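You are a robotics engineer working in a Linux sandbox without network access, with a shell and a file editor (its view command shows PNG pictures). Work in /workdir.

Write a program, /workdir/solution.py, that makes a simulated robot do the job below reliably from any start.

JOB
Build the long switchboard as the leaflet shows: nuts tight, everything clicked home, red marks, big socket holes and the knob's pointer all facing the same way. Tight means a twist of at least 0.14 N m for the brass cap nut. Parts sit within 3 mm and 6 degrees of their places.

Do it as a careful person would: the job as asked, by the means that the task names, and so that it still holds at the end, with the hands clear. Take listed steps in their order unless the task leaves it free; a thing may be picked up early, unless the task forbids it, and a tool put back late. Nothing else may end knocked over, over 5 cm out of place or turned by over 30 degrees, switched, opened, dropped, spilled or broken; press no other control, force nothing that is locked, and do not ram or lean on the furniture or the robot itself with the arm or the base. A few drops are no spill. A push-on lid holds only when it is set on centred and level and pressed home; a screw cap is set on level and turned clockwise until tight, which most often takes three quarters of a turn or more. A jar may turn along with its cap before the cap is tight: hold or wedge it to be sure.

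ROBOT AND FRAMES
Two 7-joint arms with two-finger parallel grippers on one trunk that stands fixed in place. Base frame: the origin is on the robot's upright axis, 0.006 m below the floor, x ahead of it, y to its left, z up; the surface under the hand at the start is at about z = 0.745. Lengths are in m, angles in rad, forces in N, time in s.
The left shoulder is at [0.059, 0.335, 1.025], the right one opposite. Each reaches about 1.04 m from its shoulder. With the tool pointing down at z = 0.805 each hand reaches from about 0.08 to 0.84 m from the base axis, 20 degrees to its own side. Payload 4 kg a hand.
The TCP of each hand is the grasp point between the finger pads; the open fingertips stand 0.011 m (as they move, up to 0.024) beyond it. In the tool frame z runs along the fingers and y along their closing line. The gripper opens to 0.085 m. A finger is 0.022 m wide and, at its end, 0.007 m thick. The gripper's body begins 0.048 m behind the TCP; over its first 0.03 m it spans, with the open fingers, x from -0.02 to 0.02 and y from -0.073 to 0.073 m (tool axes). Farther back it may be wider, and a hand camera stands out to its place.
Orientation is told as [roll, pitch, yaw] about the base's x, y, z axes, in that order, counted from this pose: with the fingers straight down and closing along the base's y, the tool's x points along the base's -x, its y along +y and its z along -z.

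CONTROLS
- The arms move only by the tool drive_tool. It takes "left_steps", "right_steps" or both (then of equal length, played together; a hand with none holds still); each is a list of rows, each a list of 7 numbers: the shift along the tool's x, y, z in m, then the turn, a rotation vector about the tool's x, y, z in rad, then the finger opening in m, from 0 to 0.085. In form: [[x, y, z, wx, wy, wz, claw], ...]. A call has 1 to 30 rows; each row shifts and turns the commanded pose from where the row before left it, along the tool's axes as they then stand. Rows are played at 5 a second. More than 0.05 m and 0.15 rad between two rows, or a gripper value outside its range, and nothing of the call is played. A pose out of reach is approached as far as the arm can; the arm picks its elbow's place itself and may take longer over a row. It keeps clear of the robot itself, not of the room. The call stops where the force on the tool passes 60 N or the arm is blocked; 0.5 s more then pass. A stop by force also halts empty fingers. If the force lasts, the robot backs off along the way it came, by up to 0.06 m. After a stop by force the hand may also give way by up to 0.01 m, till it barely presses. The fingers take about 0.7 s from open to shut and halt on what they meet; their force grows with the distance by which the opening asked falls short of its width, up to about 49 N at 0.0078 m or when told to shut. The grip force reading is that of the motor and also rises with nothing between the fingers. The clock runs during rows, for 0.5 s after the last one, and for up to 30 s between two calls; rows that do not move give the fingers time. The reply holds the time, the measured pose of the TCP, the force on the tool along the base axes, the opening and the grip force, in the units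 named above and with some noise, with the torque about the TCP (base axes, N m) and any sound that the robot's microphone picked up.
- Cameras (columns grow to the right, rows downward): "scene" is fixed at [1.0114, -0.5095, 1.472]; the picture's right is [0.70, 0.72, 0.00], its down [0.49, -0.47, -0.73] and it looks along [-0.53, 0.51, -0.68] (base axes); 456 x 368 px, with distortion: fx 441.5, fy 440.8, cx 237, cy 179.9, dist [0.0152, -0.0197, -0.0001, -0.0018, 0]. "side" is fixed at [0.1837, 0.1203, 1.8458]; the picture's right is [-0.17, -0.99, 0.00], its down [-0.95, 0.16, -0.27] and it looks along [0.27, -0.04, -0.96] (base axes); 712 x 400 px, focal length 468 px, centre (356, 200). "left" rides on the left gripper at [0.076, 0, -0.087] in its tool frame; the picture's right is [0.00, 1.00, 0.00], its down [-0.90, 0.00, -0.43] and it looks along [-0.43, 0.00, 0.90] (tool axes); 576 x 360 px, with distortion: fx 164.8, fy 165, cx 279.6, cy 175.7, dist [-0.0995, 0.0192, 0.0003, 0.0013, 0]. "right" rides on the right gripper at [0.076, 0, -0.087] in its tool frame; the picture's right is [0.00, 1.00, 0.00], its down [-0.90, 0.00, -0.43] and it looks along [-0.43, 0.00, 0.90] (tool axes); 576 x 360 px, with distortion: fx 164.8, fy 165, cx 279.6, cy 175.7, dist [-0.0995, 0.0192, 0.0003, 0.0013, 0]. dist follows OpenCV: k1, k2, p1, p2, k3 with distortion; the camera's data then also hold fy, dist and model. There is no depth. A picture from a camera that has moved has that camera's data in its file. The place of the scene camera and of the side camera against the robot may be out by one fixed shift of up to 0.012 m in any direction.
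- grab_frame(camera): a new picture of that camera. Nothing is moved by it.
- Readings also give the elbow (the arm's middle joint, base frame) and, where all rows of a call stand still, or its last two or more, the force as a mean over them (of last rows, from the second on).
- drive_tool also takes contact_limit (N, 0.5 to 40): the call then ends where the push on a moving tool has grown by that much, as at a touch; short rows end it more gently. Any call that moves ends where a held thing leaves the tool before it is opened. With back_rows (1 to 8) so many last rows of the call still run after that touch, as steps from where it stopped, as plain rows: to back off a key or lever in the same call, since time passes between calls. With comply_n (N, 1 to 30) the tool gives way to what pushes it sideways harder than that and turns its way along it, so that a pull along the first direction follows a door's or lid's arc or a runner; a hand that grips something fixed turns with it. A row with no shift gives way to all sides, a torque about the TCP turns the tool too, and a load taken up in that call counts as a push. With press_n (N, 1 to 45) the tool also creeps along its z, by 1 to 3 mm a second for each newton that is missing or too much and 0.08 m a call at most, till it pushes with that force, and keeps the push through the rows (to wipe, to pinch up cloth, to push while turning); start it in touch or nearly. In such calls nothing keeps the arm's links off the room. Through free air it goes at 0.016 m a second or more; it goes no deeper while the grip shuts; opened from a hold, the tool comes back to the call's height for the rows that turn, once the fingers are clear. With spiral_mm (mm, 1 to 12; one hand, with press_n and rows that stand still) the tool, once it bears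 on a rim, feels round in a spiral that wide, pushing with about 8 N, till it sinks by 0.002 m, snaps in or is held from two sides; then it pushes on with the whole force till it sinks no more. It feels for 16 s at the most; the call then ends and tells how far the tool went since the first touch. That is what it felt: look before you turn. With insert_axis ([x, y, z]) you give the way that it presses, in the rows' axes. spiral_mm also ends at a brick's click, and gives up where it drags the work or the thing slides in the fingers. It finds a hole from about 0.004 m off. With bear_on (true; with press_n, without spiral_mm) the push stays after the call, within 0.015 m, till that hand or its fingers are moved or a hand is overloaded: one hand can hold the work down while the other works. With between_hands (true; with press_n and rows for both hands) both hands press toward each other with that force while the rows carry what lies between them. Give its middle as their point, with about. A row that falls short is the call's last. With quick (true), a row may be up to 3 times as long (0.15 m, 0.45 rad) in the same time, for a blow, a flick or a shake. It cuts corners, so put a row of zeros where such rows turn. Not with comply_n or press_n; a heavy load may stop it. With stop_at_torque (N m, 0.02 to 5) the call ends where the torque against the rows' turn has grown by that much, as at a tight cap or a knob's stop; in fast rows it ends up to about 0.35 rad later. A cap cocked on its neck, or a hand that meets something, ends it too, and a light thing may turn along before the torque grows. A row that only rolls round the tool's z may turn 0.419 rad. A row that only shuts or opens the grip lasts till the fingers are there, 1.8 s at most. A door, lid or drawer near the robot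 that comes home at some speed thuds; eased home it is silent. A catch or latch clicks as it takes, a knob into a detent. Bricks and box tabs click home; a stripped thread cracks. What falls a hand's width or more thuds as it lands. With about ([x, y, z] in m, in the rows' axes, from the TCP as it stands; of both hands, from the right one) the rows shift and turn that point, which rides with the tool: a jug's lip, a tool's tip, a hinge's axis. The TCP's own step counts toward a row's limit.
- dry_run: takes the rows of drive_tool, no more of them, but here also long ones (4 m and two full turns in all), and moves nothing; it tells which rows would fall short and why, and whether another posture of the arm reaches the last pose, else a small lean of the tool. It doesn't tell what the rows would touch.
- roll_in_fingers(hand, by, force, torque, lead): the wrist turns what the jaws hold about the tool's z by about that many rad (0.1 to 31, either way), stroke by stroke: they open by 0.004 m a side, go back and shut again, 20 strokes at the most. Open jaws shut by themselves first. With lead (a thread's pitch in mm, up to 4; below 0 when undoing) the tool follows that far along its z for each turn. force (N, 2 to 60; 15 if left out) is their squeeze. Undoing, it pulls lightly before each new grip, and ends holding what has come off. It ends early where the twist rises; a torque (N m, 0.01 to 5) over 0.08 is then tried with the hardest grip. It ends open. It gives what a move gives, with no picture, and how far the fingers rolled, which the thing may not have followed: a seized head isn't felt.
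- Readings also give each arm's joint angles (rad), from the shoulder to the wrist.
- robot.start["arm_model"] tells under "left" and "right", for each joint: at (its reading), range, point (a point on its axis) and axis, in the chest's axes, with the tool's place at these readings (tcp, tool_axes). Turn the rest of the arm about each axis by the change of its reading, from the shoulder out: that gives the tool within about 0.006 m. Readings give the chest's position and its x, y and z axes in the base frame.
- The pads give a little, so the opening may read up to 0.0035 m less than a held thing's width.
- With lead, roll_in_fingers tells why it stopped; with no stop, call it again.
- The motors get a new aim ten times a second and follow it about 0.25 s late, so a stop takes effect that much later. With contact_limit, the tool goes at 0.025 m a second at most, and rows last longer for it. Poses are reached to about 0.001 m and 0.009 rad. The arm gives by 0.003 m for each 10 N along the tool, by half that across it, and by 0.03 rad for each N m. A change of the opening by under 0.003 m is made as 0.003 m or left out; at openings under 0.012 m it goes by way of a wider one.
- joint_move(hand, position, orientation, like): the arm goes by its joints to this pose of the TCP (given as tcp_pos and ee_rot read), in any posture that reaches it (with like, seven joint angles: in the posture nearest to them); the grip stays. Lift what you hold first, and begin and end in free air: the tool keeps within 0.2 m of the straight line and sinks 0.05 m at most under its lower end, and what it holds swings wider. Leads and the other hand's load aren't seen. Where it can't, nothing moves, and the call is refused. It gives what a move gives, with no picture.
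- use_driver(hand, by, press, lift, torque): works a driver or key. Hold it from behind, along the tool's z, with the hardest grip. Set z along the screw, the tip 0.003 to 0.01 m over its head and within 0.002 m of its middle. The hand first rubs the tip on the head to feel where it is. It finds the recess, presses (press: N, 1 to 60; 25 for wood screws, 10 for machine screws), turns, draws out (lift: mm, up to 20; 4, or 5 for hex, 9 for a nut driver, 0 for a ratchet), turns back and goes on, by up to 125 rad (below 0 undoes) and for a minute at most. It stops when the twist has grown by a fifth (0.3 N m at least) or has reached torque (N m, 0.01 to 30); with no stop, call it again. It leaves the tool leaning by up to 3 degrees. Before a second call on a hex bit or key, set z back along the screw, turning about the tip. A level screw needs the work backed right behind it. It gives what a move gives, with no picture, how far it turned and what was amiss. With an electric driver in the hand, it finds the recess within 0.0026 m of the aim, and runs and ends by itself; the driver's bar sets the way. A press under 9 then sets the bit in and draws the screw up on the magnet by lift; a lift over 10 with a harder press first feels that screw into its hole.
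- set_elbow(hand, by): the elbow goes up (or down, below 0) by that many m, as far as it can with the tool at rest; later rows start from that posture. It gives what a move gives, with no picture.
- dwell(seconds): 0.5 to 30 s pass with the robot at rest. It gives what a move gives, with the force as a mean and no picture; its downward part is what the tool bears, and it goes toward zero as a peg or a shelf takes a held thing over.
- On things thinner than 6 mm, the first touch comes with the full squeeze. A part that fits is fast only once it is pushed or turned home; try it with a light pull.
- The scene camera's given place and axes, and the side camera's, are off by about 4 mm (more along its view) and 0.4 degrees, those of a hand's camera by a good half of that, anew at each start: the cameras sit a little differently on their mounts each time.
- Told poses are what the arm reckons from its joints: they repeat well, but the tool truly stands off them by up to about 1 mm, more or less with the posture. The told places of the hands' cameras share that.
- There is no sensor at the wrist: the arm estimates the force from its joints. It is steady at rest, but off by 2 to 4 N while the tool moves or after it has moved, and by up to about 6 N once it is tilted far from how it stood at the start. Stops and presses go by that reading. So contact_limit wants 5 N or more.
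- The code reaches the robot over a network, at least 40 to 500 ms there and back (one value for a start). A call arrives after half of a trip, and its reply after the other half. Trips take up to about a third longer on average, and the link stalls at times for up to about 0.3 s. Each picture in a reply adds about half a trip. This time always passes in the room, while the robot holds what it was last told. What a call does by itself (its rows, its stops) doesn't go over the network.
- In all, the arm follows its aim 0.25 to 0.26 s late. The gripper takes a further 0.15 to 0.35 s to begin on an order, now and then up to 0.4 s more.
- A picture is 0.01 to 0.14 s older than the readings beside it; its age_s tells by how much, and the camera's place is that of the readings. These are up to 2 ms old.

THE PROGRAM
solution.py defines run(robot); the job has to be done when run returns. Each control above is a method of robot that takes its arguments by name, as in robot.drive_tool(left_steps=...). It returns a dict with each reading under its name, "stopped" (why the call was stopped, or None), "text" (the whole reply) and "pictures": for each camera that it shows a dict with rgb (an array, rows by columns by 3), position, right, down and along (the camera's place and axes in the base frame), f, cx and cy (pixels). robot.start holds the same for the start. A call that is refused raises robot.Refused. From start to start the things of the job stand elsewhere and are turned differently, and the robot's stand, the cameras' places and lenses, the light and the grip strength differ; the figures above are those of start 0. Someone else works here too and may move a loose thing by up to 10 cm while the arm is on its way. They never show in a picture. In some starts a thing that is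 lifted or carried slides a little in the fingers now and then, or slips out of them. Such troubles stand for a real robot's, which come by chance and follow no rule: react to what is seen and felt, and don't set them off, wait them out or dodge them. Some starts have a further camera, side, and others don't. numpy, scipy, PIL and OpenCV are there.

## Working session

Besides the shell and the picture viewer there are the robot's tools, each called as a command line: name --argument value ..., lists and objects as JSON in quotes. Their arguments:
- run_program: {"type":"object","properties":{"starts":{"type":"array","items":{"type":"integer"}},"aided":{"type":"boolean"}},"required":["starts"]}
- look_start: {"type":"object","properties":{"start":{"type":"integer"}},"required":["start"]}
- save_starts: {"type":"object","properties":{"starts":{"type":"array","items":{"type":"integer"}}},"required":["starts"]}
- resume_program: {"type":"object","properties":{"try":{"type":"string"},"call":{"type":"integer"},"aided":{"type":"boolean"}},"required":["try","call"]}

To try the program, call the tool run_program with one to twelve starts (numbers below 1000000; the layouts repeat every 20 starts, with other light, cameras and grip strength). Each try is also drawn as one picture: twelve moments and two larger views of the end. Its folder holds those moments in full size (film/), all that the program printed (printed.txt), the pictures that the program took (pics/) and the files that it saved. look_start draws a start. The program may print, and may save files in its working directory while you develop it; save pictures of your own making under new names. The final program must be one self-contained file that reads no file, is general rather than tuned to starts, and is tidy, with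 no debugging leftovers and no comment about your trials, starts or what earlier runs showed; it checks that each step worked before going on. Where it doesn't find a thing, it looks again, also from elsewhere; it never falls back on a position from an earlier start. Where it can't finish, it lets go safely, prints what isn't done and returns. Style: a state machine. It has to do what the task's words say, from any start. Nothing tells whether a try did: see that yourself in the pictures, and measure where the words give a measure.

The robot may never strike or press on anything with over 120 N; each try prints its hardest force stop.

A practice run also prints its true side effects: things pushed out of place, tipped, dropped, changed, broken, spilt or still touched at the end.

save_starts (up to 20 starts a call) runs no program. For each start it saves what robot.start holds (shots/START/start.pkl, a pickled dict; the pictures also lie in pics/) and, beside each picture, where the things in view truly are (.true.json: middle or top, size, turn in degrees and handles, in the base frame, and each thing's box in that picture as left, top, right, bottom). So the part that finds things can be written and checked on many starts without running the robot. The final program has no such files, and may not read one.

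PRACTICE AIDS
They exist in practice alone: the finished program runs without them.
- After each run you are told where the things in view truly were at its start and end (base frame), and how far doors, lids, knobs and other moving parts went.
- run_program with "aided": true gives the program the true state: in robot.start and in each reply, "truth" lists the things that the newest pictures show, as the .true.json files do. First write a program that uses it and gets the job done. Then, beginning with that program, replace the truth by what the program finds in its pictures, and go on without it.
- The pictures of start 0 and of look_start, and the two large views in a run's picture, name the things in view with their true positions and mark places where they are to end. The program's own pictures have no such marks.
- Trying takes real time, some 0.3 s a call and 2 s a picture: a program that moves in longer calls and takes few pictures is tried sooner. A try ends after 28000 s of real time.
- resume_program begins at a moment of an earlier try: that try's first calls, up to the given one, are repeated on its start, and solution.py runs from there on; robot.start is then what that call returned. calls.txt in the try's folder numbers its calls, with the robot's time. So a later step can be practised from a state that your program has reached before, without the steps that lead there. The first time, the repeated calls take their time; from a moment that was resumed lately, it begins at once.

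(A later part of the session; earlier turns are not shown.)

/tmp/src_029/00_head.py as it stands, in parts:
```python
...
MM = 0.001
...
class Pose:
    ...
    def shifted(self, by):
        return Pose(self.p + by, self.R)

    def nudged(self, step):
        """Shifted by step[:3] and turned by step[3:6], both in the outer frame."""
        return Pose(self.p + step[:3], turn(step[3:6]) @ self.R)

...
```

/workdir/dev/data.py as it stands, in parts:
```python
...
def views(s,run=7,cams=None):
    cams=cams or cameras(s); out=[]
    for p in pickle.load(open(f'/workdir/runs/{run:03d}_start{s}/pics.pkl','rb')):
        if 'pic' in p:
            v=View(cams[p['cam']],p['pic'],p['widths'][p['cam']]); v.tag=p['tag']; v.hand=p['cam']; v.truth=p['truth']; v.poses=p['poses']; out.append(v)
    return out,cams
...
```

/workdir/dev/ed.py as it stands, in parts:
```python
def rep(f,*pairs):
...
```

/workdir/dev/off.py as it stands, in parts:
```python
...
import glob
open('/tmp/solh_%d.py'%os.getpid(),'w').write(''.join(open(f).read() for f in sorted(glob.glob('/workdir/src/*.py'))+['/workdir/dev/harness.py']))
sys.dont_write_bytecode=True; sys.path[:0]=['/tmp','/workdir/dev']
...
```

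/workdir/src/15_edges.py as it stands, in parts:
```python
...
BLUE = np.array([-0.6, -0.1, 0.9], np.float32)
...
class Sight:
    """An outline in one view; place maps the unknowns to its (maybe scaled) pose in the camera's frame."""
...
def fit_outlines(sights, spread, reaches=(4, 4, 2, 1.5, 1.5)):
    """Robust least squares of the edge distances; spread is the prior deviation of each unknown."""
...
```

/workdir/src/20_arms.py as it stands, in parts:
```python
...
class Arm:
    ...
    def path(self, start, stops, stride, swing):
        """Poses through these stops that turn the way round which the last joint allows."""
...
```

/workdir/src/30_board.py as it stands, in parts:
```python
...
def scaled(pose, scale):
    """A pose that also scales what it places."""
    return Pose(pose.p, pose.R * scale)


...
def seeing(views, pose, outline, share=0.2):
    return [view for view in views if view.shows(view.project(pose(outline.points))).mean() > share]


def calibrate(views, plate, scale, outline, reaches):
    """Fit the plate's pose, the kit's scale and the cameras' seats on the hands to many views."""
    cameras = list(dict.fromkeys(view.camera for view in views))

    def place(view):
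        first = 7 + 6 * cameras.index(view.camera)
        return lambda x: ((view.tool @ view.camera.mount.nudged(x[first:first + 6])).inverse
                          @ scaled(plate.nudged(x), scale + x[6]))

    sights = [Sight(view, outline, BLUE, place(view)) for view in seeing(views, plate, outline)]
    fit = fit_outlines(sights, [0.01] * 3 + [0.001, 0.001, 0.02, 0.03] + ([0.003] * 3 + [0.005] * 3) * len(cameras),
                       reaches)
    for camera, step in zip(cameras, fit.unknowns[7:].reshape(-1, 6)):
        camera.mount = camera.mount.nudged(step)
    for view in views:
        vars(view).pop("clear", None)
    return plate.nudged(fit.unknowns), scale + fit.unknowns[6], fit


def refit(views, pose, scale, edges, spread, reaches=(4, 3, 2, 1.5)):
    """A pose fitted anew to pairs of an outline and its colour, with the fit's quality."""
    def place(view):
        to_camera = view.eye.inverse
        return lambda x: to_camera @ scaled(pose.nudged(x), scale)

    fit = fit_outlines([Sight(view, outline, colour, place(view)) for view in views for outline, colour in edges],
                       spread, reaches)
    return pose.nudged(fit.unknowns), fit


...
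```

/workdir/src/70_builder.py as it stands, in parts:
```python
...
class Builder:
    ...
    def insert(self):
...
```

```bash
cd /workdir && cat src/70_builder.py
```

```text
# ---------------------------------------------------------------------------
# The state machine
# ---------------------------------------------------------------------------

MOST_SETBACKS, MOST_STOPOVERS = 8, 10
POINTER_TOLERANCE = 2.5

# For the left hand, and mirrored for the right: places to look for the kit from, in the base frame,
# and places of the camera in the plate's frame, each with the hand's turn and roll
LOOKOUTS = ((0.5, 0.25), (0.4, 0.4), (0.6, 0.2))
CALIBRATION_VIEWS = ((-0.16, 0.06, 0.17, 90, 0), (-0.02, 0.1, 0.17, 90, 0), (-0.1, 0.08, 0.2, 0, -30),
                     (0.13, 0.04, 0.18, -90, 0))


class State(Enum):
    FIND_KIT = auto()
    CALIBRATE = auto()
    SURVEY = auto()
    CHOOSE = auto()
    LOCATE = auto()
    PICK = auto()
    SET_DOWN = auto()
    ALIGN = auto()
    INSERT = auto()
    FASTEN = auto()
    POINT = auto()
    TICK_OFF = auto()
    RECOVER = auto()
    REVISIT = auto()
    FINISH = auto()
    DONE = auto()


@dataclass(eq=False)
class Job:
    """A part to fit: its kind, where its top belongs (mm from the middle of the plate's top), and what it goes on.

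    Once it was left in its seat, seated counts how many more times it is felt for there before it is sought elsewhere.
    """
    kind: str
    x: float
    z: float
    needs: str = "plate"
    stopovers: int = 0
    setbacks: float = 0
    seated: int = 0

    def __str__(self):
        return f"{self.kind} at {self.x:+.0f} mm"


def leaflet():
    """The jobs in the leaflet's order."""
    slot = dict(SLOTS)
    return [Job("plate", 0, 0, "box"), Job("nut", STUD_X, 13.7), Job("nut", -STUD_X, 13.7),
            *(Job(kind, x, FLANGE) for step in ("socket", "switch", "holder", "lamp", "fan")
              for kind, x in SLOTS if kind == step),
            Job("knob", slot["fan"], 22, "fan"), Job("carrier", slot["holder"], 17.3, "holder")]


class Builder:
    """Each state is a method of the same name that returns the next state or raises a Setback."""

    def __init__(self, robot):
        self.rig = Rig(robot)
        self.views = [View(arm.camera, robot.start["pictures"][arm.name], arm.width) for arm in self.rig.arms]
        self.jobs, self.failed = leaflet(), []
        self.plate, self.scale = None, 1.0
        self.bench = self.stock = None
        self.surveys = self.sought_in_vain = 0
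        self.plan = self.hold = None

    def run(self):
        state = State.FIND_KIT
        while state is not State.DONE:
            state = self.step(state)

    def step(self, state):
        try:
            return getattr(self, state.name.lower())()
        except (Setback, ValueError) as setback:
            print(f"{self.job}, {state.name}: {setback}")
            self.job.setbacks += 1
            if isinstance(setback, Astray) and self.job.seated:
                self.job.seated -= 1
            return State.RECOVER if self.job.setbacks < MOST_SETBACKS + 3 else State.FINISH

    # ---- what the states share ----

    @property
    def job(self):
        return self.jobs[0]

    @property
    def arm(self):
        return self.plan.arm

    @property
    def seat(self):
        if self.job.kind == "plate":
            return self.bench.pose(0, 0, PLATE_THICKNESS)
        return self.plate @ Pose(np.array([self.job.x, 0, self.job.z]) * MM * self.scale)

    @property
    def seated_tool(self):
        """Where the tool is when the held part is in its seat, turned the way that was planned."""
        seat = min(equivalent_seats(self.seat, self.job.kind), key=lambda pose: pose.gap(self.plan.goal)[1])
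        return seat @ self.hold.inverse

    def terrain(self, without=None):
        return Terrain(self.bench, self.stock.obstacles(without))

    def best_plan(self, parts):
        fee = 10 + 4 * self.job.stopovers
        plans = [Planner(self.rig.arms, self.terrain(part), part, self.seat, fee).best() for part in parts]
        if not any(plans):
            for arm in self.rig.arms:
                arm.shunned.clear()
            for part in parts:
                self.stock.forget(part)
            raise Setback("there is no way to take it")
        return min(filter(None, plans), key=lambda plan: plan.cost)

    def park(self, arm):
        goal = parking_pose(arm)
        if arm.pose.gap(goal)[0] > 0.02:
            arm.untangle()
            arm.rise_clear()
            arm.opening = WIDE_OPEN
            arm.go(goal, quick=True)

    def make_room_for(self, arm):
        self.park(next(other for other in self.rig.arms if other is not arm))
        arm.untangle()

    def travel(self, goal, opening):
        """Bring the empty hand over everything to a pose, changing its opening on the way."""
        up, *onward = self.terrain().route(self.arm, goal, np.vstack(hand_clouds(*sorted([self.arm.opening, opening]))))
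        self.arm.go(up)
        self.arm.grip(opening)
        self.arm.go(*onward, quick=True)
        self.arm.raise_elbow()

    def look_around(self, point, R):
        """Three close views of a point, with the hand turned about like these axes and another way after a setback."""
        views, heading = [], np.degrees(heading_of(R)) + (0, 45, -45)[int(self.job.setbacks) % 3]
        for tool in viewpoints(self.arm, self.terrain(), point, heading):
            self.travel(tool, WIDE_OPEN)
            views.append(self.arm.look())
        return views

    def carry(self, goal):
        cloud = np.vstack([*hand_clouds(*[self.plan.grasp.width] * 2), self.hold(self.plan.part.shape.cloud[::20])])
        self.arm.go(*self.terrain().route(self.arm, goal, cloud))
        self.arm.raise_elbow()
        if not self.arm.holding:
            raise Setback("it slipped out of the fingers")

    def porch(self, tool):
        """From the tool's pose at the seat, the pose in front of the box in which part and seat are both in view."""
        return tool.shifted(self.bench.box.R @ [0, -0.105, 0.04])

    def free_edges(self):
        """The plate's rim and those of its cut-outs that are still empty."""
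        fitted = self.stock.fitted if self.stock else []
        filled = [self.plate.inverse(part.pose.p)[0] / MM / self.scale for part in fitted]
        free = [cutout for cutout, (_, x) in zip(CUTOUTS, SLOTS) if not np.isclose(x, filled, atol=10).any()]
        return sum(free, PLATE_RIM)

    def plate_in(self, views, guess, spread):
        """The plate's pose near a guess, or None."""
        plate, fit = refit(views, guess, self.scale, [(self.free_edges(), BLUE)], spread)
        return plate if fit.share > 0.35 else None

    def note_plate(self, plate):
        """Once it is on the box, the plate tells where the whole kit has slid to."""
        self.plate, box = plate, self.bench.box
        if self.job.kind != "plate":
            self.bench.box = Pose([*plate.p[:2], box.p[2]], axes_along(box.R[:, 2], plate.R[:, 1]))

    def seek_plate(self, arm):
        """Find the plate where it was last seen, on its battens, on the box, or leaning against its front or back."""
        in_front = [self.bench.pose(*PLATE_ON_BATTENS)]
        in_front += [self.bench.pose(0, -38, 2) @ Pose(R=spin(X, tilt)) for tilt in (0, 25, 35, 45, 55, 65)]
        behind = [self.bench.pose(*spin(X, tilt) @ Y * 38 + [0, 37, TABLE_TOP + 2]) @ Pose(R=spin(X, -tilt))
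                  for tilt in (0, 15, 30, 45, 60)]
        for height, (y, planes, rests) in product((0.17, 0.27), ((-0.05, in_front, []), (0.06, behind, behind))):
            views = []
            for x in (-0.14, -0.03):
                arm.go(camera_over(arm, self.bench.box, [x * arm.side, y, height], 180 + 90 * arm.side),
                       quick=True, exact=False)
                views.append(arm.look())
            guesses = [self.plate, *rests] + [spot_plate(view, plane) for view in views for plane in planes]
            if plate := self.plate_in(views, likeliest_plate(views, guesses, self.scale, self.free_edges()), ANYHOW):
                return self.note_plate(plate)
        raise Setback("the plate is not in sight")

    def check_plate(self):
        self.seek_plate(self.arm)
        holes = np.outer([-STUD_X, STUD_X], X) * MM * self.scale
        if np.linalg.norm(self.plate(holes) - self.seat(holes), axis=1).max() > 6 * MM:
            raise Astray("it does not lie flat on the box")
        self.plate = self.seat
        self.bench.mount_plate()

    def click_home(self):
        """Press until it clicks; a part that clicked on its way in must be felt to lie flush."""
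        opening = ON_FLANGE_ENDS if self.job.kind in CUTOUT_SIZE else SHUT
        axes = centring_axes if self.job.kind == "knob" else touching_axes
        if not press_home(self.arm, self.seat, opening, axes, (0.18, 0.28, 0.1)[int(self.job.setbacks) % 3]):
            if not self.rig.clicks or height_over_seat(self.arm, self.seat, self.plate, opening) > 0.7 * MM:
                raise Setback("it did not click home")

    # ---- the states ----

    def find_kit(self):
        """Find the plate in the views at hand, or else from high above, and get its rough pose and size."""
        views, self.views = self.views, []
        if not plate_on_table(views):
            x, y = LOOKOUTS[int(self.job.setbacks) % len(LOOKOUTS)]
            self.rig.go({arm: Pose([x, y * arm.side, TABLE_HEIGHT + 0.3], pointing_down(180)) for arm in self.rig.arms})
            views = [arm.look() for arm in self.rig.arms]
        if not (guess := plate_on_table(views)):
            raise Setback("the kit is not in sight")
        self.rig.table = guess
        self.rig.go({arm: camera_over(arm, guess, [-0.25 * arm.side, 0.03, 0.28], 180) for arm in self.rig.arms},
                    quick=True, exact=False)
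        views += [arm.look() for arm in self.rig.arms]
        self.plate, self.scale, _ = calibrate(views, plate_on_table(views), 1.0, PLATE_RIM, (10, 10, 6, 4, 2))
        return State.CALIBRATE

    def calibrate(self):
        """Find how the cameras sit on the hands by looking at the plate and by touching it; then find the box."""
        views = []
        for arm in self.rig.arms:
            self.make_room_for(arm)
            for x, y, z, turned, roll in CALIBRATION_VIEWS:
                arm.go(camera_over(arm, self.plate, [x * arm.side, y, z], 180 + turned * arm.side, roll * arm.side),
                       quick=True, exact=False)
                views.append(arm.look())
        plate, scale, _ = calibrate(views, self.plate, self.scale, PLATE_RIM, (7, 7, 4, 2))
        self.plate, self.scale, fit = calibrate(views, plate, scale, PLATE_EDGES, (2, 1.5, 1.5))
        if fit.share < 0.5:
            raise Setback("the pictures of it do not agree")
        self.rig.table = box = self.plate @ Pose(-PLATE_ON_BATTENS * MM * self.scale)
        for arm in reversed(self.rig.arms):
            self.make_room_for(arm)
            batten = Pose(X * -BATTEN_X * arm.side * MM * self.scale)
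            arm.go(Pose(self.plate(batten.p) + Z * 0.08, touching_axes(arm, self.plate @ batten)), quick=True)
            self.plate = self.plate_in([arm.look()], self.plate, SLIGHTLY)
            if not self.plate:
                raise Setback("it is not where it was")
            height = touch(arm, self.plate @ batten, BESIDE_CUTOUTS, below=0.007)
            rise(arm, 0.07)
            if abs(height) > 4 * MM:
                raise Setback("touch and sight do not agree")
            arm.camera.mount = arm.camera.mount.shifted(-Z * height)
        box, fit = refit(views, box, self.scale, [(BOX_EDGES, ORANGE)], SLIGHTLY)
        if fit.share < 0.25:
            raise Setback("the box is not in sight")
        self.bench = Bench(box, self.scale)
        self.stock = Stock(self.bench, [job.kind for job in self.jobs[1:]])
        return State.SURVEY

    def survey(self):
        """Sweep both cameras over the bench, along another zigzag each time."""
        views = []
        for arm in self.rig.arms:
            self.park(arm)
        for step in range(9):
            x, y = step / 16 - 0.25, (-0.13, 0.01)[(step + self.surveys) % 2]
            z = 0.125 if self.job.kind == "plate" else 0.155
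            self.rig.go({arm: camera_over(arm, self.bench.box, [x - 0.28 * arm.side, y, z], 180 + 90 * arm.side)
                         for arm in self.rig.arms}, quick=True, exact=False)
            views += [arm.look() for arm in self.rig.arms]
        if not self.surveys:
            self.bench.balance(views)
            self.bench.chart_surroundings(views)
        self.stock.update(views)
        self.surveys, self.sought_in_vain = self.surveys + 1, self.stock.missing
        return State.CHOOSE

    def choose(self):
        while self.jobs and (self.job.setbacks >= MOST_SETBACKS or self.job.stopovers >= MOST_STOPOVERS
                             or self.job.needs in [job.kind for job in self.failed]):
            self.failed.append(self.jobs.pop(0))
        if not self.jobs:
            return State.FINISH
        plate = Part(self.stock.shapes["plate"], self.plate)
        parts = [part for part in [plate, *self.stock.loose] if part.kind == self.job.kind]
        if not parts or self.stock.missing > self.sought_in_vain:
            self.job.setbacks += 2 * (not parts)
            return State.SURVEY
        self.plan = self.best_plan(parts)
        return State.LOCATE

    def locate(self):
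        """Look closely at the chosen part and plan anew for how it lies now."""
        arm, part = self.arm, self.plan.part
        self.make_room_for(arm)
        if part.kind == "plate" or self.job.setbacks >= 1:
            self.seek_plate(arm)
        if part.kind == "plate":
            self.plan = self.best_plan([Part(part.shape, self.plate)])
            return State.PICK
        views = self.look_around(part.centre, self.plan.pick.R)
        self.stock.forget(part)
        others = self.stock.loose
        self.stock.update(views, part.centre)
        found = [seen for seen in self.stock.loose if seen not in others and seen.kind == self.job.kind
                 and np.linalg.norm(seen.centre - part.centre) < 0.03]
        if not found:
            self.job.setbacks += 1
            return State.CHOOSE
        self.plan = self.best_plan(found)
        if np.linalg.norm(self.plan.part.centre - part.centre) > 12 * MM and self.job.setbacks < MOST_SETBACKS:
            self.job.setbacks += 0.3
            return State.LOCATE
        return State.PICK

    def pick(self):
        arm, plan = self.arm, self.plan
        self.make_room_for(arm)
        onward = [self.porch(plan.place)] * plan.fits + [plan.place.shifted(Z * 0.04), plan.place]
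        beyond_reach = arm.first_out_of_reach([backed_off(plan.pick), plan.pick, plan.pick.shifted(Z * 0.05), *onward])
        if beyond_reach:
            arm.shunned.append(min(plan.pick, plan.place, key=beyond_reach.gap))
            self.job.setbacks += 0.2
            self.plan = self.best_plan([plan.part])
            return State.PICK if self.job.setbacks < MOST_SETBACKS else State.CHOOSE
        self.travel(backed_off(plan.pick), plan.grasp.opening)
        self.hold = take(arm, plan)
        self.stock.forget(plan.part)
        return State.ALIGN if plan.fits else State.SET_DOWN

    def set_down(self):
        tool = self.plan.goal @ self.hold.inverse
        self.carry(tool.shifted(Z * 0.012))
        put_down(self.arm, tool, self.plan.grasp.opening)
        self.leave_at(self.plan.goal)
        self.job.stopovers += 1
        return State.CHOOSE

    def leave_at(self, pose):
        """Note that the part is out of the hand and about where it must be."""
        self.plan, self.hold = replace(self.plan, part=replace(self.plan.part, pose=pose)), None
        if self.job.kind == "plate":
            self.plate = pose
        else:
            self.stock.expect(self.plan.part)

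    def align(self):
        """From in front of the box, see where the seat is now."""
        self.carry(self.porch(self.seated_tool))
        view = self.arm.look()
        if self.job.kind == "plate":
            held, _ = refit([view], view.tool @ self.hold, self.scale, [(PLATE_EDGES, BLUE)], SLIGHTLY)
            self.hold = view.tool.inverse @ held
            self.bench.box, _ = refit([view], self.bench.box, self.scale, [(BOX_EDGES, ORANGE)], SIDEWAYS)
            return State.INSERT
        plate = self.plate_in([view], self.plate, SIDEWAYS)
        if plate and plate.gap(self.plate)[0] < 3.5 * MM:
            self.note_plate(self.plate.toward(plate, 0.6))
        else:
            self.seek_plate(self.arm)
        return State.INSERT

    def insert(self):
        tool = self.seated_tool
        self.carry(tool.shifted(Z * 0.022))
        self.rig.clicks = 0
        slide_in(self.arm, tool, ON_THE_RIM[self.job.kind] * MM)
        self.leave_at(tool @ self.hold)
        self.job.seated = 2
        let_go(self.arm, tool, self.plan.grasp.opening)
        return State.FASTEN

    def fasten(self):
        if self.job.kind == "plate":
            self.check_plate()
        elif self.job.kind == "nut":
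            screw_tight(self.arm, self.seat, self.plate, self.plan.grasp.width)
        else:
            self.click_home()
        return State.POINT if self.job.kind == "knob" else State.TICK_OFF

    def point(self):
        """Look where the knob points, and turn it until it faces the way of the red marks."""
        arm, seat, width = self.arm, self.seat, self.plan.grasp.width
        above = fingertips_on(seat.p + Z * HOVER, touching_axes(arm, seat), width)
        for _ in range(5):
            degrees = pointer_turn(self.look_around(seat.p, above.R), replace(self.plan.part, pose=seat))
            if degrees is None:
                raise Astray("its pointer is not in sight")
            if abs(degrees) < POINTER_TOLERANCE:
                return State.TICK_OFF
            self.travel(above, width + FINGER_ROOM)
            twist(arm, seat, width, -np.clip(degrees, -60, 60))
        raise Setback("it does not turn with the fingers")

    def tick_off(self):
        if self.jobs.pop(0).kind != "plate":
            self.stock.note_fitted(self.plan.part)
        for arm in self.rig.arms:
            arm.shunned.clear()
        return State.CHOOSE

    def recover(self):
        """Put back what is held, get the hand clear, and look where the part has got to."""
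        if not self.stock:
            for arm in self.rig.arms:
                self.park(arm)
                arm.camera.mount = arm.camera.told_mount
            return State.FIND_KIT
        if not self.plan:
            return State.CHOOSE
        arm = self.arm
        arm.drive(arm.rest(4))
        if self.hold and arm.holding:
            self.plan = replace(self.plan, goal=self.plan.part.pose)
            return State.SET_DOWN
        if self.hold:
            fallen = arm.pose @ self.hold
            spot = self.bench.local(fallen(self.plan.part.shape.centre))
            self.leave_at(fallen.shifted(Z * (self.bench.height[cells_under(spot)] + 10 - spot[2]) * MM))
        arm.grip(max(arm.opening, self.plan.grasp.opening))
        arm.go(backed_off(arm.pose), exact=False)
        if self.job.setbacks >= MOST_SETBACKS:
            return State.CHOOSE
        if self.job.seated:
            return State.REVISIT
        return State.LOCATE if self.job.kind == "plate" or self.plan.part in self.stock.loose else State.CHOOSE

    def revisit(self):
        """See whether the plate has shifted, and come back over the part that was left in its seat."""
        self.seek_plate(self.arm)
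        self.travel(backed_off(self.plan.place), self.plan.grasp.opening)
        return State.FASTEN

    def finish(self):
        for arm in self.rig.arms:
            try:
                if arm.holding:
                    put_down(arm, arm.aim.shifted(-Z * 0.085), self.plan.grasp.opening)
                self.park(arm)
            except Setback as setback:
                print(f"The {arm.name} hand is not parked: {setback}")
        undone = self.failed + self.jobs
        print(f"Not done: {', '.join(map(str, undone))}." if undone else "The switchboard is built.")
        return State.DONE


def run(robot):
    Builder(robot).run()
```

```bash
cd /workdir && cat > /tmp/e1.py <<'EOF'
import sys; sys.path.insert(0,'/workdir/dev')
from ed import rep
rep('30',
('def calibrate(views','def refit('),
'''def calibrate(views, plate, scale, outline, reaches):
    """Fit the plate's pose, the kit's scale and the cameras' seats on the hands to many views.

    Each arm may also stand a little aside from where it reckons to be.
    """
    cameras = list(dict.fromkeys(view.camera for view in views))
    of_plate, of_camera = [0.01] * 3 + [0.001, 0.001, 0.02, 0.03], [0.003] * 3 + [0.005] * 3 + [0.001] * 2

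    def place(view):
        def to_camera(x):
            step = x[7:].reshape(len(cameras), -1)[cameras.index(view.camera)]
            return (view.tool.shifted([*step[6:], 0]) @ view.camera.mount.nudged(step)).inverse

        return lambda x: to_camera(x) @ scaled(plate.nudged(x), scale + x[6])

    sights = [Sight(view, outline, BLUE, place(view)) for view in seeing(views, plate, outline)]
    fit = fit_outlines(sights, of_plate + of_camera * len(cameras), reaches)
    for camera, step in zip(cameras, fit.unknowns[7:].reshape(len(cameras), -1)):
        camera.mount = camera.mount.nudged(step)
    for view in views:
        vars(view).pop("clear", None)
    return plate.nudged(fit.unknowns), scale + fit.unknowns[6], fit


''')
rep('70','if abs(height) > 4 * MM:','if abs(height) > 6 * MM:')
EOF
python3 /tmp/e1.py && cat src/00_head.py src/15_edges.py && cat dev/off.py dev/mk.sh dev/cfg.json
```

```text
"""Builds the long switchboard with two arms and their hand cameras."""
import re
from contextlib import suppress
from dataclasses import dataclass, replace
from enum import Enum, auto
from functools import cached_property, lru_cache
from itertools import product

import cv2
import numpy as np
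from scipy import ndimage
from scipy.optimize import linear_sum_assignment
from scipy.spatial.transform import Rotation

cv2.setNumThreads(1)

MM = 0.001
HANDS = ("left", "right")
X, Y, Z = np.eye(3)


# ---------------------------------------------------------------------------
# Geometry
# ---------------------------------------------------------------------------

def ramp(values, zero, one):
    return np.clip((values - zero) / (one - zero), 0, 1)


def turn(vector):
    """Rotation matrix (or matrices) of a rotation vector in rad."""
    return Rotation.from_rotvec(vector).as_matrix()


def spin(axis, degrees):
    """Rotation matrix about a unit axis."""
    return turn(np.asarray(axis) * np.radians(degrees))


def turn_vector(matrix):
    return Rotation.from_matrix(matrix).as_rotvec()


def unit(vector):
    vector = np.asarray(vector)
    return vector / np.maximum(np.linalg.norm(vector, axis=-1, keepdims=True), 1e-12)


def degrees_between(a, b):
    return float(np.degrees(np.arccos(np.clip(unit(a) @ unit(b), -1, 1))))


class Pose:
    """A rigid placement: origin p and axes R (columns); on the left of @ it may also be a stack of them."""

    def __init__(self, p=(0, 0, 0), R=None):
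        self.p = np.array(p, float)
        self.R = np.eye(3) if R is None else np.array(R, float)

    def __matmul__(self, other):
        return Pose(self.p + self.R @ other.p, self.R @ other.R)

    def __call__(self, points):
        return np.asarray(points) @ self.R.T + self.p

    @property
    def inverse(self):
        return Pose(-self.R.T @ self.p, self.R.T)

    @property
    def tilt(self):
        return degrees_between(self.R[:, 2], Z)

    def shifted(self, by):
        return Pose(self.p + by, self.R)

    def nudged(self, step):
        """Shifted by step[:3] and turned by step[3:6], both in the outer frame."""
        return Pose(self.p + step[:3], turn(step[3:6]) @ self.R)

    def toward(self, other, share):
        return self.nudged(share * np.r_[other.p - self.p, turn_vector(other.R @ self.R.T)])

    def gap(self, other):
        """Distance in m and angle in degrees to another pose."""
        return (float(np.linalg.norm(self.p - other.p)),
                float(np.degrees(np.linalg.norm(turn_vector(self.R.T @ other.R)))))


def stacked(poses):
    return Pose([pose.p for pose in poses], [pose.R for pose in poses])


# ---------------------------------------------------------------------------
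# Fitting known outlines to pictures
# ---------------------------------------------------------------------------

BLUE = np.array([-0.6, -0.1, 0.9], np.float32)
ORANGE = np.array([0.9, 0.1, -0.5], np.float32)
LEAST_CONTRAST = 6.0


@dataclass
class Outline:
    """Points along the edges of a flat face, across which one colour mix falls off."""
    points: np.ndarray
    outward: np.ndarray
    facing: np.ndarray
    wall: np.ndarray

    def __add__(self, other):
        return Outline(*(np.concatenate([a, b]) for a, b in zip(vars(self).values(), vars(other).values())))


def level_outline(points, outward, wall, hole):
    """Outline of an upward face (mm); wall is how far the face's side drops at the edge."""
    count = len(points)
    return Outline(np.array(points) * MM, np.array(outward) * (-1.0 if hole else 1.0),
                   np.tile(Z, (count, 1)), np.full(count, wall * MM))


def rectangle_outline(centre, size, wall=0.0, hole=False, corner=1.5, pitch=2.0):
    points, outward = [], []
    for out, along, across, length in ((X, Y, *size), (Y, X, *size[::-1])):
        end = length / 2 - corner
        for t in np.linspace(-end, end, int(2 * end / pitch) + 2):
            for side in (out, -out):
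                points.append(centre + side * across / 2 + along * t)
                outward.append(side)
    return level_outline(points, outward, wall, hole)


def ring(count):
    angles = np.arange(count) * 2 * np.pi / count
    return np.column_stack([np.cos(angles), np.sin(angles), np.zeros(count)])


def circle_outline(centre, diameter, wall=0.0, hole=False):
    outward = ring(max(12, int(2 * diameter)))
    return level_outline(centre + outward * diameter / 2, outward, wall, hole)


@dataclass
class Sight:
    """An outline in one view; place maps the unknowns to its (maybe scaled) pose in the camera's frame."""
    view: View
    outline: Outline
    colour: np.ndarray
    place: callable

    def match(self, unknowns, reach):
        """Model points, the pixels where their edge is found, the edge normals, and how many were sought."""
        pose, outline, camera = self.place(unknowns), self.outline, self.view.camera
        points, outward, facing = pose(outline.points), outline.outward @ pose.R.T, outline.facing @ pose.R.T
        pixels = camera.pixels(points)
        along = unit(camera.pixels(points + np.cross(facing, outward) * 1e-4) - pixels)
        normal = along[:, ::-1] * [1, -1]
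        normal *= np.sign(np.sum(normal * (camera.pixels(points + outward * 1e-4) - pixels), 1))[:, None]
        wall = np.sum(normal * (camera.pixels(points - facing * outline.wall[:, None]) - pixels), 1)
        blurred_with_wall = (wall > 0.5) & (wall < 2.5) & (reach < 3)
        keep = (self.view.shows(pixels) & (np.sum(unit(points) * facing, 1) < -0.35)
                & (unit(points)[:, 2] > 0.55) & ~blurred_with_wall)
        pixels, normal = pixels[keep], normal[keep]
        if not keep.any():
            return outline.points[keep], pixels, normal, 0
        steps = np.arange(-reach - 1, reach + 1.01, 0.5)
        profile = sample(self.view.rgb, pixels[:, None] + normal[:, None] * steps[:, None]) @ self.colour
        fall = (profile[:, :-3] - profile[:, 3:]) / 1.5
        middle = (steps[:-3] + steps[3:]) / 2
        best = np.argmax(fall[:, 1:-1] / (1 + 0.5 * (middle[1:-1] / reach) ** 2), 1) + 1
        before, peak, after = (fall[np.arange(len(best)), best + i] for i in (-1, 0, 1))
        offset = middle[best] + 0.25 * (after - before) / np.maximum(2 * peak - before - after, 1e-6)
        found = (peak > LEAST_CONTRAST) & (peak >= before) & (peak >= after)
        return (outline.points[keep][found], (pixels + normal * offset[:, None])[found], normal[found],
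                int(keep.sum()))


@dataclass
class Fit:
    unknowns: np.ndarray
    matched: int
    share: float


def fit_outlines(sights, spread, reaches=(4, 4, 2, 1.5, 1.5)):
    """Robust least squares of the edge distances; spread is the prior deviation of each unknown."""
    spread = np.array(spread, float)
    scaled = np.zeros(len(spread))
    for reach in reaches:
        matches = [sight.match(scaled * spread, reach) for sight in sights]

        def distances(values):
            return np.concatenate([
                np.sum((sight.view.camera.pixels(sight.place(values * spread)(points)) - found) * normal, 1)
                for sight, (points, found, normal, _) in zip(sights, matches)])

        miss = distances(scaled)
        slope = np.column_stack([(distances(scaled + 0.01 * e) - miss) / 0.01 for e in np.eye(len(spread))])
        step = np.zeros(len(spread))
        for width in reach * np.array([1, 0.5, 0.3, 0.2]):
            weighted = slope.T / (1 + ((miss + slope @ step) / width) ** 2) / 0.5 ** 2
            step = -np.linalg.solve(weighted @ slope + np.eye(len(spread)), weighted @ miss + scaled)
        scaled += step
    matched = int(np.sum(np.abs(miss + slope @ step) < 0.6))
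    return Fit(scaled * spread, matched, matched / max(1, sum(match[3] for match in matches)))


"""Offline access to a run: B(run, call) -> Builder at the last state change at or before that call; V(run,b,call) -> View."""
import os,sys,pickle,time
os.environ['OPENBLAS_NUM_THREADS']='1'
import glob
open('/tmp/solh_%d.py'%os.getpid(),'w').write(''.join(open(f).read() for f in sorted(glob.glob('/workdir/src/*.py'))+['/workdir/dev/harness.py']))
sys.dont_write_bytecode=True; sys.path[:0]=['/tmp','/workdir/dev']
S=__import__('solh_%d'%os.getpid()); os.remove(S.__file__)
globals().update({k:v for k,v in vars(S).items() if not k.startswith('__')})
from show import sheet,up
from functools import lru_cache
events=lru_cache(4)(events); desc=S._desc
def B(run,n):
    class R0: start=pickle.load(open(f'/workdir/runs/{run}/start.pkl','rb'))
    b=Builder(R0); restore(b,run,[e for e in events(run) if e['e']=='state' and e['n']<=n][-1]); return b
def V(run,b,n0,count=1):
    out=[]
    E=[e for e in events(run) if e['e']=='view']; F=sorted(glob.glob(f"/workdir/runs/{run}/pics/*.png"),key=lambda f:int(os.path.basename(f).split('_')[0]))[-len(E):]
    for e,f in [(e,f) for e,f in zip(E,F) if e['n']>n0][:count]:
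        v=View(b.rig.arms[HANDS.index(e['hand'])].camera,dict(e['pic'],rgb=cv2.imread(f)[...,::-1]),e['opening']); v.truth=e['truth']; v.n=e['n']; out.append(v)
    return out
def draw(crop,part,z=2,cut=24,text=''):
    im=up(np.clip(crop.rgb*1.25,0,255).astype(np.uint8),z).copy()
    if part is not None:
        sm=part.shape.fine; p=np.float32(crop.eye.inverse(part.centre))[None]; R=np.float32(crop.eye.R.T@part.pose.R)[None]
        line=np.argmax(SIGHT_LINES@(-R[0].T@unit(p[0]))); u,v=crop.pixels(p,R,sm.edge_points)
        for a,b,w in zip(u[0],v[0],sm.lengths[line]):
            if w>0: im[min(int((b+.5)*z),len(im)-1),min(int((a+.5)*z),len(im)-1)]=(0,255,0)
        u,v=crop.pixels(p,R,np.float32(np.array([[0,0,0],[0,.012,0]])-part.shape.centre).T)
        cv2.circle(im,(int((u[0,1]+.5)*z),int((v[0,1]+.5)*z)),1,(0,120,255),-1)
    im=im[cut*z:-cut*z,cut*z:-cut*z].copy()
    for i,t in enumerate(text.split('|')): cv2.putText(im,t,(2,11+12*i),0,0.38,(255,255,0),1)
    return im
def picks(b,part):
    te=b.terrain(part)
    for h in part.shape.handles:
        for a in b.rig.arms:
            o=[(180-T.tilt,180-g[0].tool.tilt,float(a.strain(T)),min(x.cost+te.crowding(part.pose@x.tool,x) for x in g)) for R,_ in h.approaches(0) for g in [h.grasps(R)] for T in [part.pose@g[0].tool] if T.tilt>124]
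            o=sorted(x for x in o if np.isfinite(x).all())
            if o: print(' w%.0f'%(h.width*1e3),a.name[0],' '.join('%.0f/%.0f:%.0f+%.0f'%x for x in sorted(o,key=lambda x:x[2]+x[3])[:5]))
cat /workdir/src/*.py /workdir/dev/harness.py > /workdir/solution.py; rm -f /tmp/stop_all; python -m pyflakes /workdir/solution.py 2>/dev/null | head; python -c "import ast;ast.parse(open('/workdir/solution.py').read())"
{"drop":{},"until":"nut","fling":{"31":[[0,15,0]],"22":[[10,35,3]],"23":[[-15,60,-4]],"28":[[0,20,0]],"25":[[5,-20,2],[0,25,0]],"34":[[-10,-50,-5],[20,45,0]],"37":[[0,-85,3],[0,8,0]],"29":[[12,0,0],[0,-8,6]]}}
```

```bash
cd /workdir; ls dev; cat dev/r13.py; cat dev/harness.py | head -120
```

```text
a1.py
a2.py
a3.py
cal.pkl
calib.py
calls.py
cfg.json
cl.sh
data.py
e1.py
e2.py
e3.py
e4.py
e5.py
e6.py
e7.py
e8.py
e9.py
ed.py
f1.py
g1.py
g2.py
h1.py
harness.py
ins.py
k1.py
k2.py
k3.py
k4.py
k5.py
k6.py
kin.py
lg.sh
mk.sh
mock.py
n1.py
off.py
p1.py
p2.py
plain.py
q1.py
q2.py
q3.py
q4.py
q5.py
q6.py
r1.py
r10.py
r11.py
r12.py
r13.py
r14.py
r2.py
r3.py
r4.py
r5.py
r6.py
r7.py
r8.py
r9.py
resume.json
s1.py
s2.py
s3.py
s4.py
s5.py
s6.py
s7.py
s8.py
s9.py
show.py
sl.sh
tr.sh
truth.py
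w1.py
x2.py
x3.py
x4.py
x5.py
xlib.py
from off import *
for run,n in (('026_start5',77),('026_start10',75),('026_start0',75),('026_start17',75)):
    b=B(run,n); print(run)
    P=[b.bench.pose(0,y,-28) for y in (-76,-86)]+[b.bench.pose(8,-15,3)]
    for t,floor in ((20,-8),(25,-31),(33,-31),(49,-45.5),(58,-45.5)):
        L=-floor/np.sin(np.radians(t)); P.append(b.bench.pose(0,-37,0)@Pose(R=spin(X,t))@Pose(np.array([0,38.3-L,3])*MM*b.scale))
    for p in P:
        part=Part(b.stock.shapes['plate'],p)
        try: print('   ',desc(b.best_plan([part]),b.bench))
        except Setback as e:
            print('   ',round(p.tilt),e)
            if 0:
                te=b.terrain(part)
                for h in part.shape.handles:
                    for R,_ in h.approaches(0):
                        if R[2,2]<-0.999:
                            for g in h.grasps(R)[:12:4]:
                                T=p@g.tool; print('      ',h.centre[1].round(3),[round(float(a.strain(T)),1) for a in b.rig.arms],round(g.cost),[round(te.headroom(T(c),0 if i==0 else 3),1) for i,c in enumerate(hand_clouds(g.width,g.opening))])


# ======================= dev harness =======================
import pickle as _pk, time as _tm, os as _os, traceback as _tb, json as _js, zlib as _zl
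np.set_printoptions(precision=1,suppress=True,linewidth=250)
def log(*a): print(*a,file=open('log.txt','a'))
def six(P): return np.r_[P.p*1e3,np.degrees(turn_vector(P.R))]
def _ev(**k): _pk.dump(k,open('events.pkl','ab'))
def _pp(P): return None if P is None else (P.p,P.R)
def _part(p): return (p.kind,_pp(p.pose),p.score)
_NAMES={'clip-in socket':'socket','clip-in switch':'switch','brass cap nut':'nut','fan speed module':'fan','fuse carrier':'carrier','fuse holder':'holder','pilot lamp module':'lamp','fan speed knob':'knob','long cover plate':'plate'}
import sys as _sy, random as _rn
_CFG=_js.load(open('/workdir/dev/cfg.json')); _drops=[]
def _fault(s,kw):
    f=_sy._getframe(); names=[]
    while f: names.append(f.f_code.co_name); f=f.f_back
    if 'carry' not in names: return False
    b=s.b; key=b.arm.name+'_steps'; rows=kw[key]
    if len(rows)<4 or _drops.count(b.job)>=1 or _rn.random()>=_CFG['drop'].get(b.job.kind,_CFG['drop'].get('any',0)): return False
    _drops.append(b.job); k=_rn.randrange(1,len(rows)); u=_rn.random(); kw[key]=rows[:k-1]+[[x*u for x in rows[k-1][:6]]+[0.0]]+[[0.0]*6+[min(b.arm.width+0.008,.085)]]*4+[[0.0]*7]*2
    return True
class _Spy:
    def __init__(s,robot): s.r=robot; s.n=0; s.start=robot.start; s.Refused=robot.Refused; s.truth=None; s.t=0; s.b=None; s.z=None
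    def __getattr__(s,name):
        def f(**kw):
            s.n+=1
            drop=name=='drive_tool' and _fault(s,kw)
            try:
                r=getattr(s.r,name)(**kw)
                if drop: r['stopped']='the held thing left the tool (injected)'
            except s.Refused as e: log('   REFUSED',name,e); raise
            if name=='grab_frame': s.truth=r.get('truth'); s.pic=r['pictures'][kw['camera']]; return r
            if name=='dry_run':
                if 'fall short' in r['text']: log('   dry',r['text'][:260])
                return r
            s.t=r.get('time_s',s.t)
            for h in HANDS:
                rows=kw.get(h+'_steps')
                if rows or kw.get('hand')==h:
                    if s.z: s.h.append('%s%.1f'%('s'*('spiral_mm' in kw),(r[h+'_tcp_pos'][2]-s.z)*1e3))
                    o={k:v for k,v in kw.items() if 'steps' not in k and v and k not in('hand','insert_axis')}
                    print(s.n,s.t,name[:5],h[0],len(rows or []),o or '',np.array(r[h+'_tcp_pos'])*1e3,np.degrees(r[h+'_ee_rot']),'w',r[h+'_grip_width'],'F',r[h+'_ft_force'],'q',r[h+'_joint angles'],'room %.2f'%s.b.rig.arms[HANDS.index(h)].room(np.array(r[h+'_elbow'])),r.get('heard') or '',(r['stopped'] or '')[:150],file=open('calls.log','a'))
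            if r.get('heard'): log('   heard',r['heard'],kw.get('press_n'))
            if name=='roll_in_fingers': log('   roll %.0f'%r.get('fingers rolled',0),(r['stopped'] or '')[:170])
            return r
        return f
_look=Arm.look
def _look2(a):
    v=_look(a); s=a.rig.robot; s.tool=v.tool
    _ev(e='view',n=s.n,hand=a.name,pic={k:x for k,x in s.pic.items() if k!='rgb'},opening=v.opening,mount=_pp(a.camera.mount),truth=s.truth); return v
Arm.look=_look2
_touch=touch
def touch(*a,**k):
    h=_touch(*a,**k); log('   touch %.1f'%(h*1e3)); return h
_pt=pointer_turn
def pointer_turn(views,knob):
    d=_pt(views,knob); T={t['name']:t for t in _S.truth or []}; k=T.get('fan speed knob'); p=T.get('long cover plate'); f=T.get('fan speed module')
    log('   pointer',d and round(d,1),k and p and f and 'true %d dz %.0f'%(k['yaw']-p['yaw'],(k['centre'][2]-f['centre'][2])*1e3)); return d
_tk=take
def take(arm,plan):
    h=_tk(arm,plan)
    if plan.part.kind=='knob' and plan.fits and _CFG.get('knob'): h=h@Pose(R=spin(Z,_rn.choice([-1,1])*_rn.choice(_CFG['knob'])))
    return h
_tw=twist
def twist(arm,seat,*a):
    _tw(arm,seat,*a)
    if _CFG.get('repress'): log('   repress clicked',press_home(arm,seat,SHUT,centring_axes,.18))
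_si=slide_in
def slide_in(a,tool,*r):
    log('   hold',_vs(Part(_S.b.plan.part.shape,_S.tool@_S.b.hold))); _S.z=tool.p[2]; _S.h=[]
    try: _si(a,tool,*r)
    finally: log('   in',*_S.h); _S.z=None
_ins=Builder.insert
def _ins2(b):
    f=_CFG.get('fling',{}).get(_os.getcwd().split('start')[-1])
    if f and b.job.kind=='plate':
        dx,dy,yaw=f.pop(0); t=b.seated_tool.shifted(b.bench.box.R@[dx*MM,dy*MM,.03]); b.carry(Pose(t.p,spin(Z,yaw)@t.R))
        b.arm.grip(min(b.arm.width+.012,.085)); b.arm.grip(0); raise Setback('dropped on purpose %s'%[dx,dy,yaw])
    return _ins(b)
Builder.insert=_ins2
def _vs(part):
    T=[t for t in _S.truth or [] if t['name'] in _NAMES]
    if not T: return ''
    c=part.shape.corners; c=part.pose((c.min(0)+c.max(0))/2); t=min(T,key=lambda t:np.linalg.norm(t['centre']-c))
    yaw=np.degrees(wrapped(np.arctan2(part.pose.R[1,0],part.pose.R[0,0])-np.radians(t['yaw'])))
    return '<%s%s yaw%.0f tilt%d>'%('' if _NAMES[t['name']]==part.kind else 'IS '+t['name'],(c-t['centre'])*1e3,yaw,t['tilt'])
def _desc(pl,b):
    g=pl.grasp; h=[h for h in pl.part.shape.handles if h.width==g.width][0]; o=g.tool.R.T@(g.tool.p-h.centre)*1e3+[0,0,fingertip(g.width)*1e3]
    return '%s t%.0f sc%.0f %s %s c%.0f w%.0f gap%.0f off%.0f d%.0f th%.0f lean %.0f/%.0f%s'%(b.local(pl.part.centre).round(),pl.part.pose.tilt,pl.part.score,pl.arm.name[0],'FIT' if pl.fits else 'set',pl.cost,g.width*1e3,(g.opening-g.width)*500,o[0],o[2],180-g.tool.tilt,180-pl.pick.tilt,180-pl.place.tilt,'' if pl.fits else ' -> %s t%.0f'%(b.local(pl.goal.p)[:2].round(),pl.goal.tilt))
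def _snap(b,state):
    d=dict(e='state',state=state.name,n=_S.n,t=_S.t,plate=_pp(b.plate),scale=b.scale,mounts=[_pp(a.camera.mount) for a in b.rig.arms],greys=[a.camera.grey for a in b.rig.arms],
           openings=[a.opening for a in b.rig.arms],jobs=[vars(j).copy() for j in b.jobs],hold=_pp(b.hold),surveys=b.surveys)
    if b.stock: d.update(box=_pp(b.bench.box),finds=[[_part(p) for p in f.values()] for f in b.stock.finds],fitted=[_part(p) for p in b.stock.fitted])
    if b.plan: g=b.plan.grasp; d['plan']=(b.rig.arms.index(b.arm),_part(b.plan.part),(_pp(g.tool),g.width,g.opening,g.cost),_pp(b.plan.goal),b.plan.fits,b.plan.cost)
    if b.surveys and not _os.path.exists('maps.npz'): np.savez_compressed('maps.npz',h=b.bench.height,s=b.bench.surface,c=b.stock.cables)
    _ev(**d)
def events(run):
    out=[]
    with open(f'/workdir/runs/{run}/events.pkl','rb') as f:
        while f.peek(1): out.append(_pk.load(f))
    return out
def restore(b,run,d):
    b.plate=Pose(*d['plate']); b.scale=d['scale']; b.jobs=[Job(**{k:v for k,v in j.items() if k in Job.__dataclass_fields__}) for j in d['jobs']]; b.surveys=d['surveys']; b.hold=d['hold'] and Pose(*d['hold'])
    for a,m,g,o in zip(b.rig.arms,d['mounts'],d['greys'],d['openings']): a.camera.mount=Pose(*m); a.camera.grey=g; a.opening=o
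    if 'box' not in d: return
    b.bench=Bench(Pose(*d['box']),b.scale); b.rig.table=b.bench.box; b.stock=st=Stock(b.bench,[j.kind for j in leaflet()[1:]])
    if b.surveys: m=np.load(f'/workdir/runs/{run}/maps.npz'); b.bench.height,b.bench.surface,st.cables=m['h'],m['s'],m['c']
    if not b.jobs or b.job.kind!='plate': b.bench.mount_plate()
    mk=lambda p: Part(st.shapes[p[0]],Pose(*p[1]),p[2])
    st.finds=[{p[0]:mk(p) for p in f} for f in d['finds']]; [st.note_fitted(mk(p)) for p in d['fitted']]
    if 'plan' in d:
        i,p,g,goal,fits,c=d['plan']; part=([q for f in st.finds for q in f.values() if q.kind==p[0] and np.allclose(q.pose.p,p[1][0])]+[mk(p)])[0]
        b.plan=Plan(b.rig.arms[i],part,Grasp(Pose(*g[0]),*g[1:]),Pose(*goal),bool(fits),c)
def run(robot):
    global _S
    _S=_Spy(robot); state=State.FIND_KIT; sn=int(_os.getcwd().split('start')[-1])
    try:
        if robot.start['time_s']>0:
            src=_js.load(open('/workdir/dev/resume.json'))[str(sn)]
            _S.start=_pk.load(open(f'/workdir/runs/{src}/start.pkl','rb')); b=Builder(_S); b.rig.call('dwell',seconds=0.5)
```

```bash
cd /workdir && cat dev/s9.py; for s in 25 34 37; do echo == $s; cut -c1-220 runs/047_start$s/log.txt | grep -v '^   ' | head -50; done
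```

```text
from off import *
run='047_start23'; b=B(run,81); vs=V(run,b,81,2); sheet([v.rgb for v in vs],2)
== 25
@3 64s CALIBRATE k0.956 missing 14 cpu 2 MB 126 
@44 87s SURVEY k0.956 missing 0 cpu 22 MB 214 
@74 116s plate at +0 mm [  -1. -109.  -28.] t1 sc0 l FIT c3 w73 gap5 off0 d6 th0 lean 1/0 <[0.7 0.3 0.2] yaw0 tilt0>
  !! INSERT @93 dropped on purpose [5, -20, 2]
@100 148s plate at +0 mm [  4. -88. -29.] t0 sc0 l FIT c10 w56 gap5 off0 d6 th0 lean 0/0 <[ 0.  -0.6 -0.4] yaw-0 tilt0>
  !! INSERT @115 dropped on purpose [0, 25, 0]
@122 177s plate at +0 mm [15.  4. 42.] t1 sc0 l FIT c3 w73 gap5 off0 d6 th0 lean 1/0 <[-65.9 -14.8  73.6] yaw-0 tilt23>
  !! PICK @126 the fingers closed to 0 mm instead of 73 mm
@137 206s plate at +0 mm [  1.  72. -35.] t27 sc0 l FIT c21 w56 gap5 off-0 d4 th30 lean 4/30 <[-0.4 -0.2 -0.2] yaw0 tilt23>
== 34
@4 94s CALIBRATE k0.965 missing 14 cpu 1 MB 126 
@46 135s SURVEY k0.965 missing 0 cpu 22 MB 212 
@76 169s plate at +0 mm [  -1. -110.  -29.] t0 sc0 l FIT c3 w74 gap5 off0 d6 th0 lean 0/0 <[-0.1 -0.1  0.1] yaw-0 tilt0>
  !! INSERT @95 dropped on purpose [-10, -50, -5]
@102 216s plate at +0 mm [ 35. -91. -37.] t0 sc0 l FIT c11 w56 gap5 off0 d4 th0 lean 0/0 <[ -3.8 -47.   -7.1] yaw-0 tilt0>
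  !! PICK @110 the fingers met something on their way in
@117 237s plate at +0 mm [-13. -83. -29.] t0 sc0 r FIT c11 w56 gap5 off0 d6 th0 lean 0/0 <[ 0.  -0.2 -0. ] yaw-0 tilt0>
  !! INSERT @136 dropped on purpose [20, 45, 0]
@143 291s plate at +0 mm [ 26.  85. -38.] t20 sc0 l FIT c19 w56 gap5 off0 d6 th8 lean 13/8 <[-0.1 -0.3  0.1] yaw0 tilt20>
== 37
@4 71s CALIBRATE k0.968 missing 14 cpu 1 MB 126 
@44 104s SURVEY k0.968 missing 0 cpu 17 MB 214 
@77 131s plate at +0 mm [  -0. -110.  -29.] t0 sc0 r FIT c2 w74 gap5 off0 d6 th0 lean 0/0 <[0.3 0.2 0.1] yaw0 tilt0>
  !! INSERT @96 dropped on purpose [0, -85, 3]
@103 166s plate at +0 mm [ -1. -88. -30.] t0 sc0 r FIT c9 w57 gap5 off0 d6 th0 lean 0/0 <[-0.2  0.2 -0.2] yaw-0 tilt0>
  !! INSERT @119 dropped on purpose [0, 8, 0]
  !! LOCATE @126 there is no way to take it
@126 200s plate at +0 mm !! not found
  !! LOCATE @132 there is no way to take it
@132 207s plate at +0 mm !! not found
  !! LOCATE @138 there is no way to take it
@138 214s plate at +0 mm !! not found
  !! LOCATE @144 there is no way to take it
@144 221s plate at +0 mm !! not found
  !! LOCATE @150 there is no way to take it
@150 227s plate at +0 mm !! not found
  !! LOCATE @156 there is no way to take it
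@156 234s plate at +0 mm !! not found
@162 243s FINISH k0.968 missing 0 cpu 22 MB 220 ['plate at +0 mm', 'nut at +163 mm', 'nut at -163 mm', 'socket at -34 mm', 'socket at +56 mm', 'switch at -90 mm', 'switch at -68 mm', 'switch at +0 mm', 'switch at +22 mm'
```

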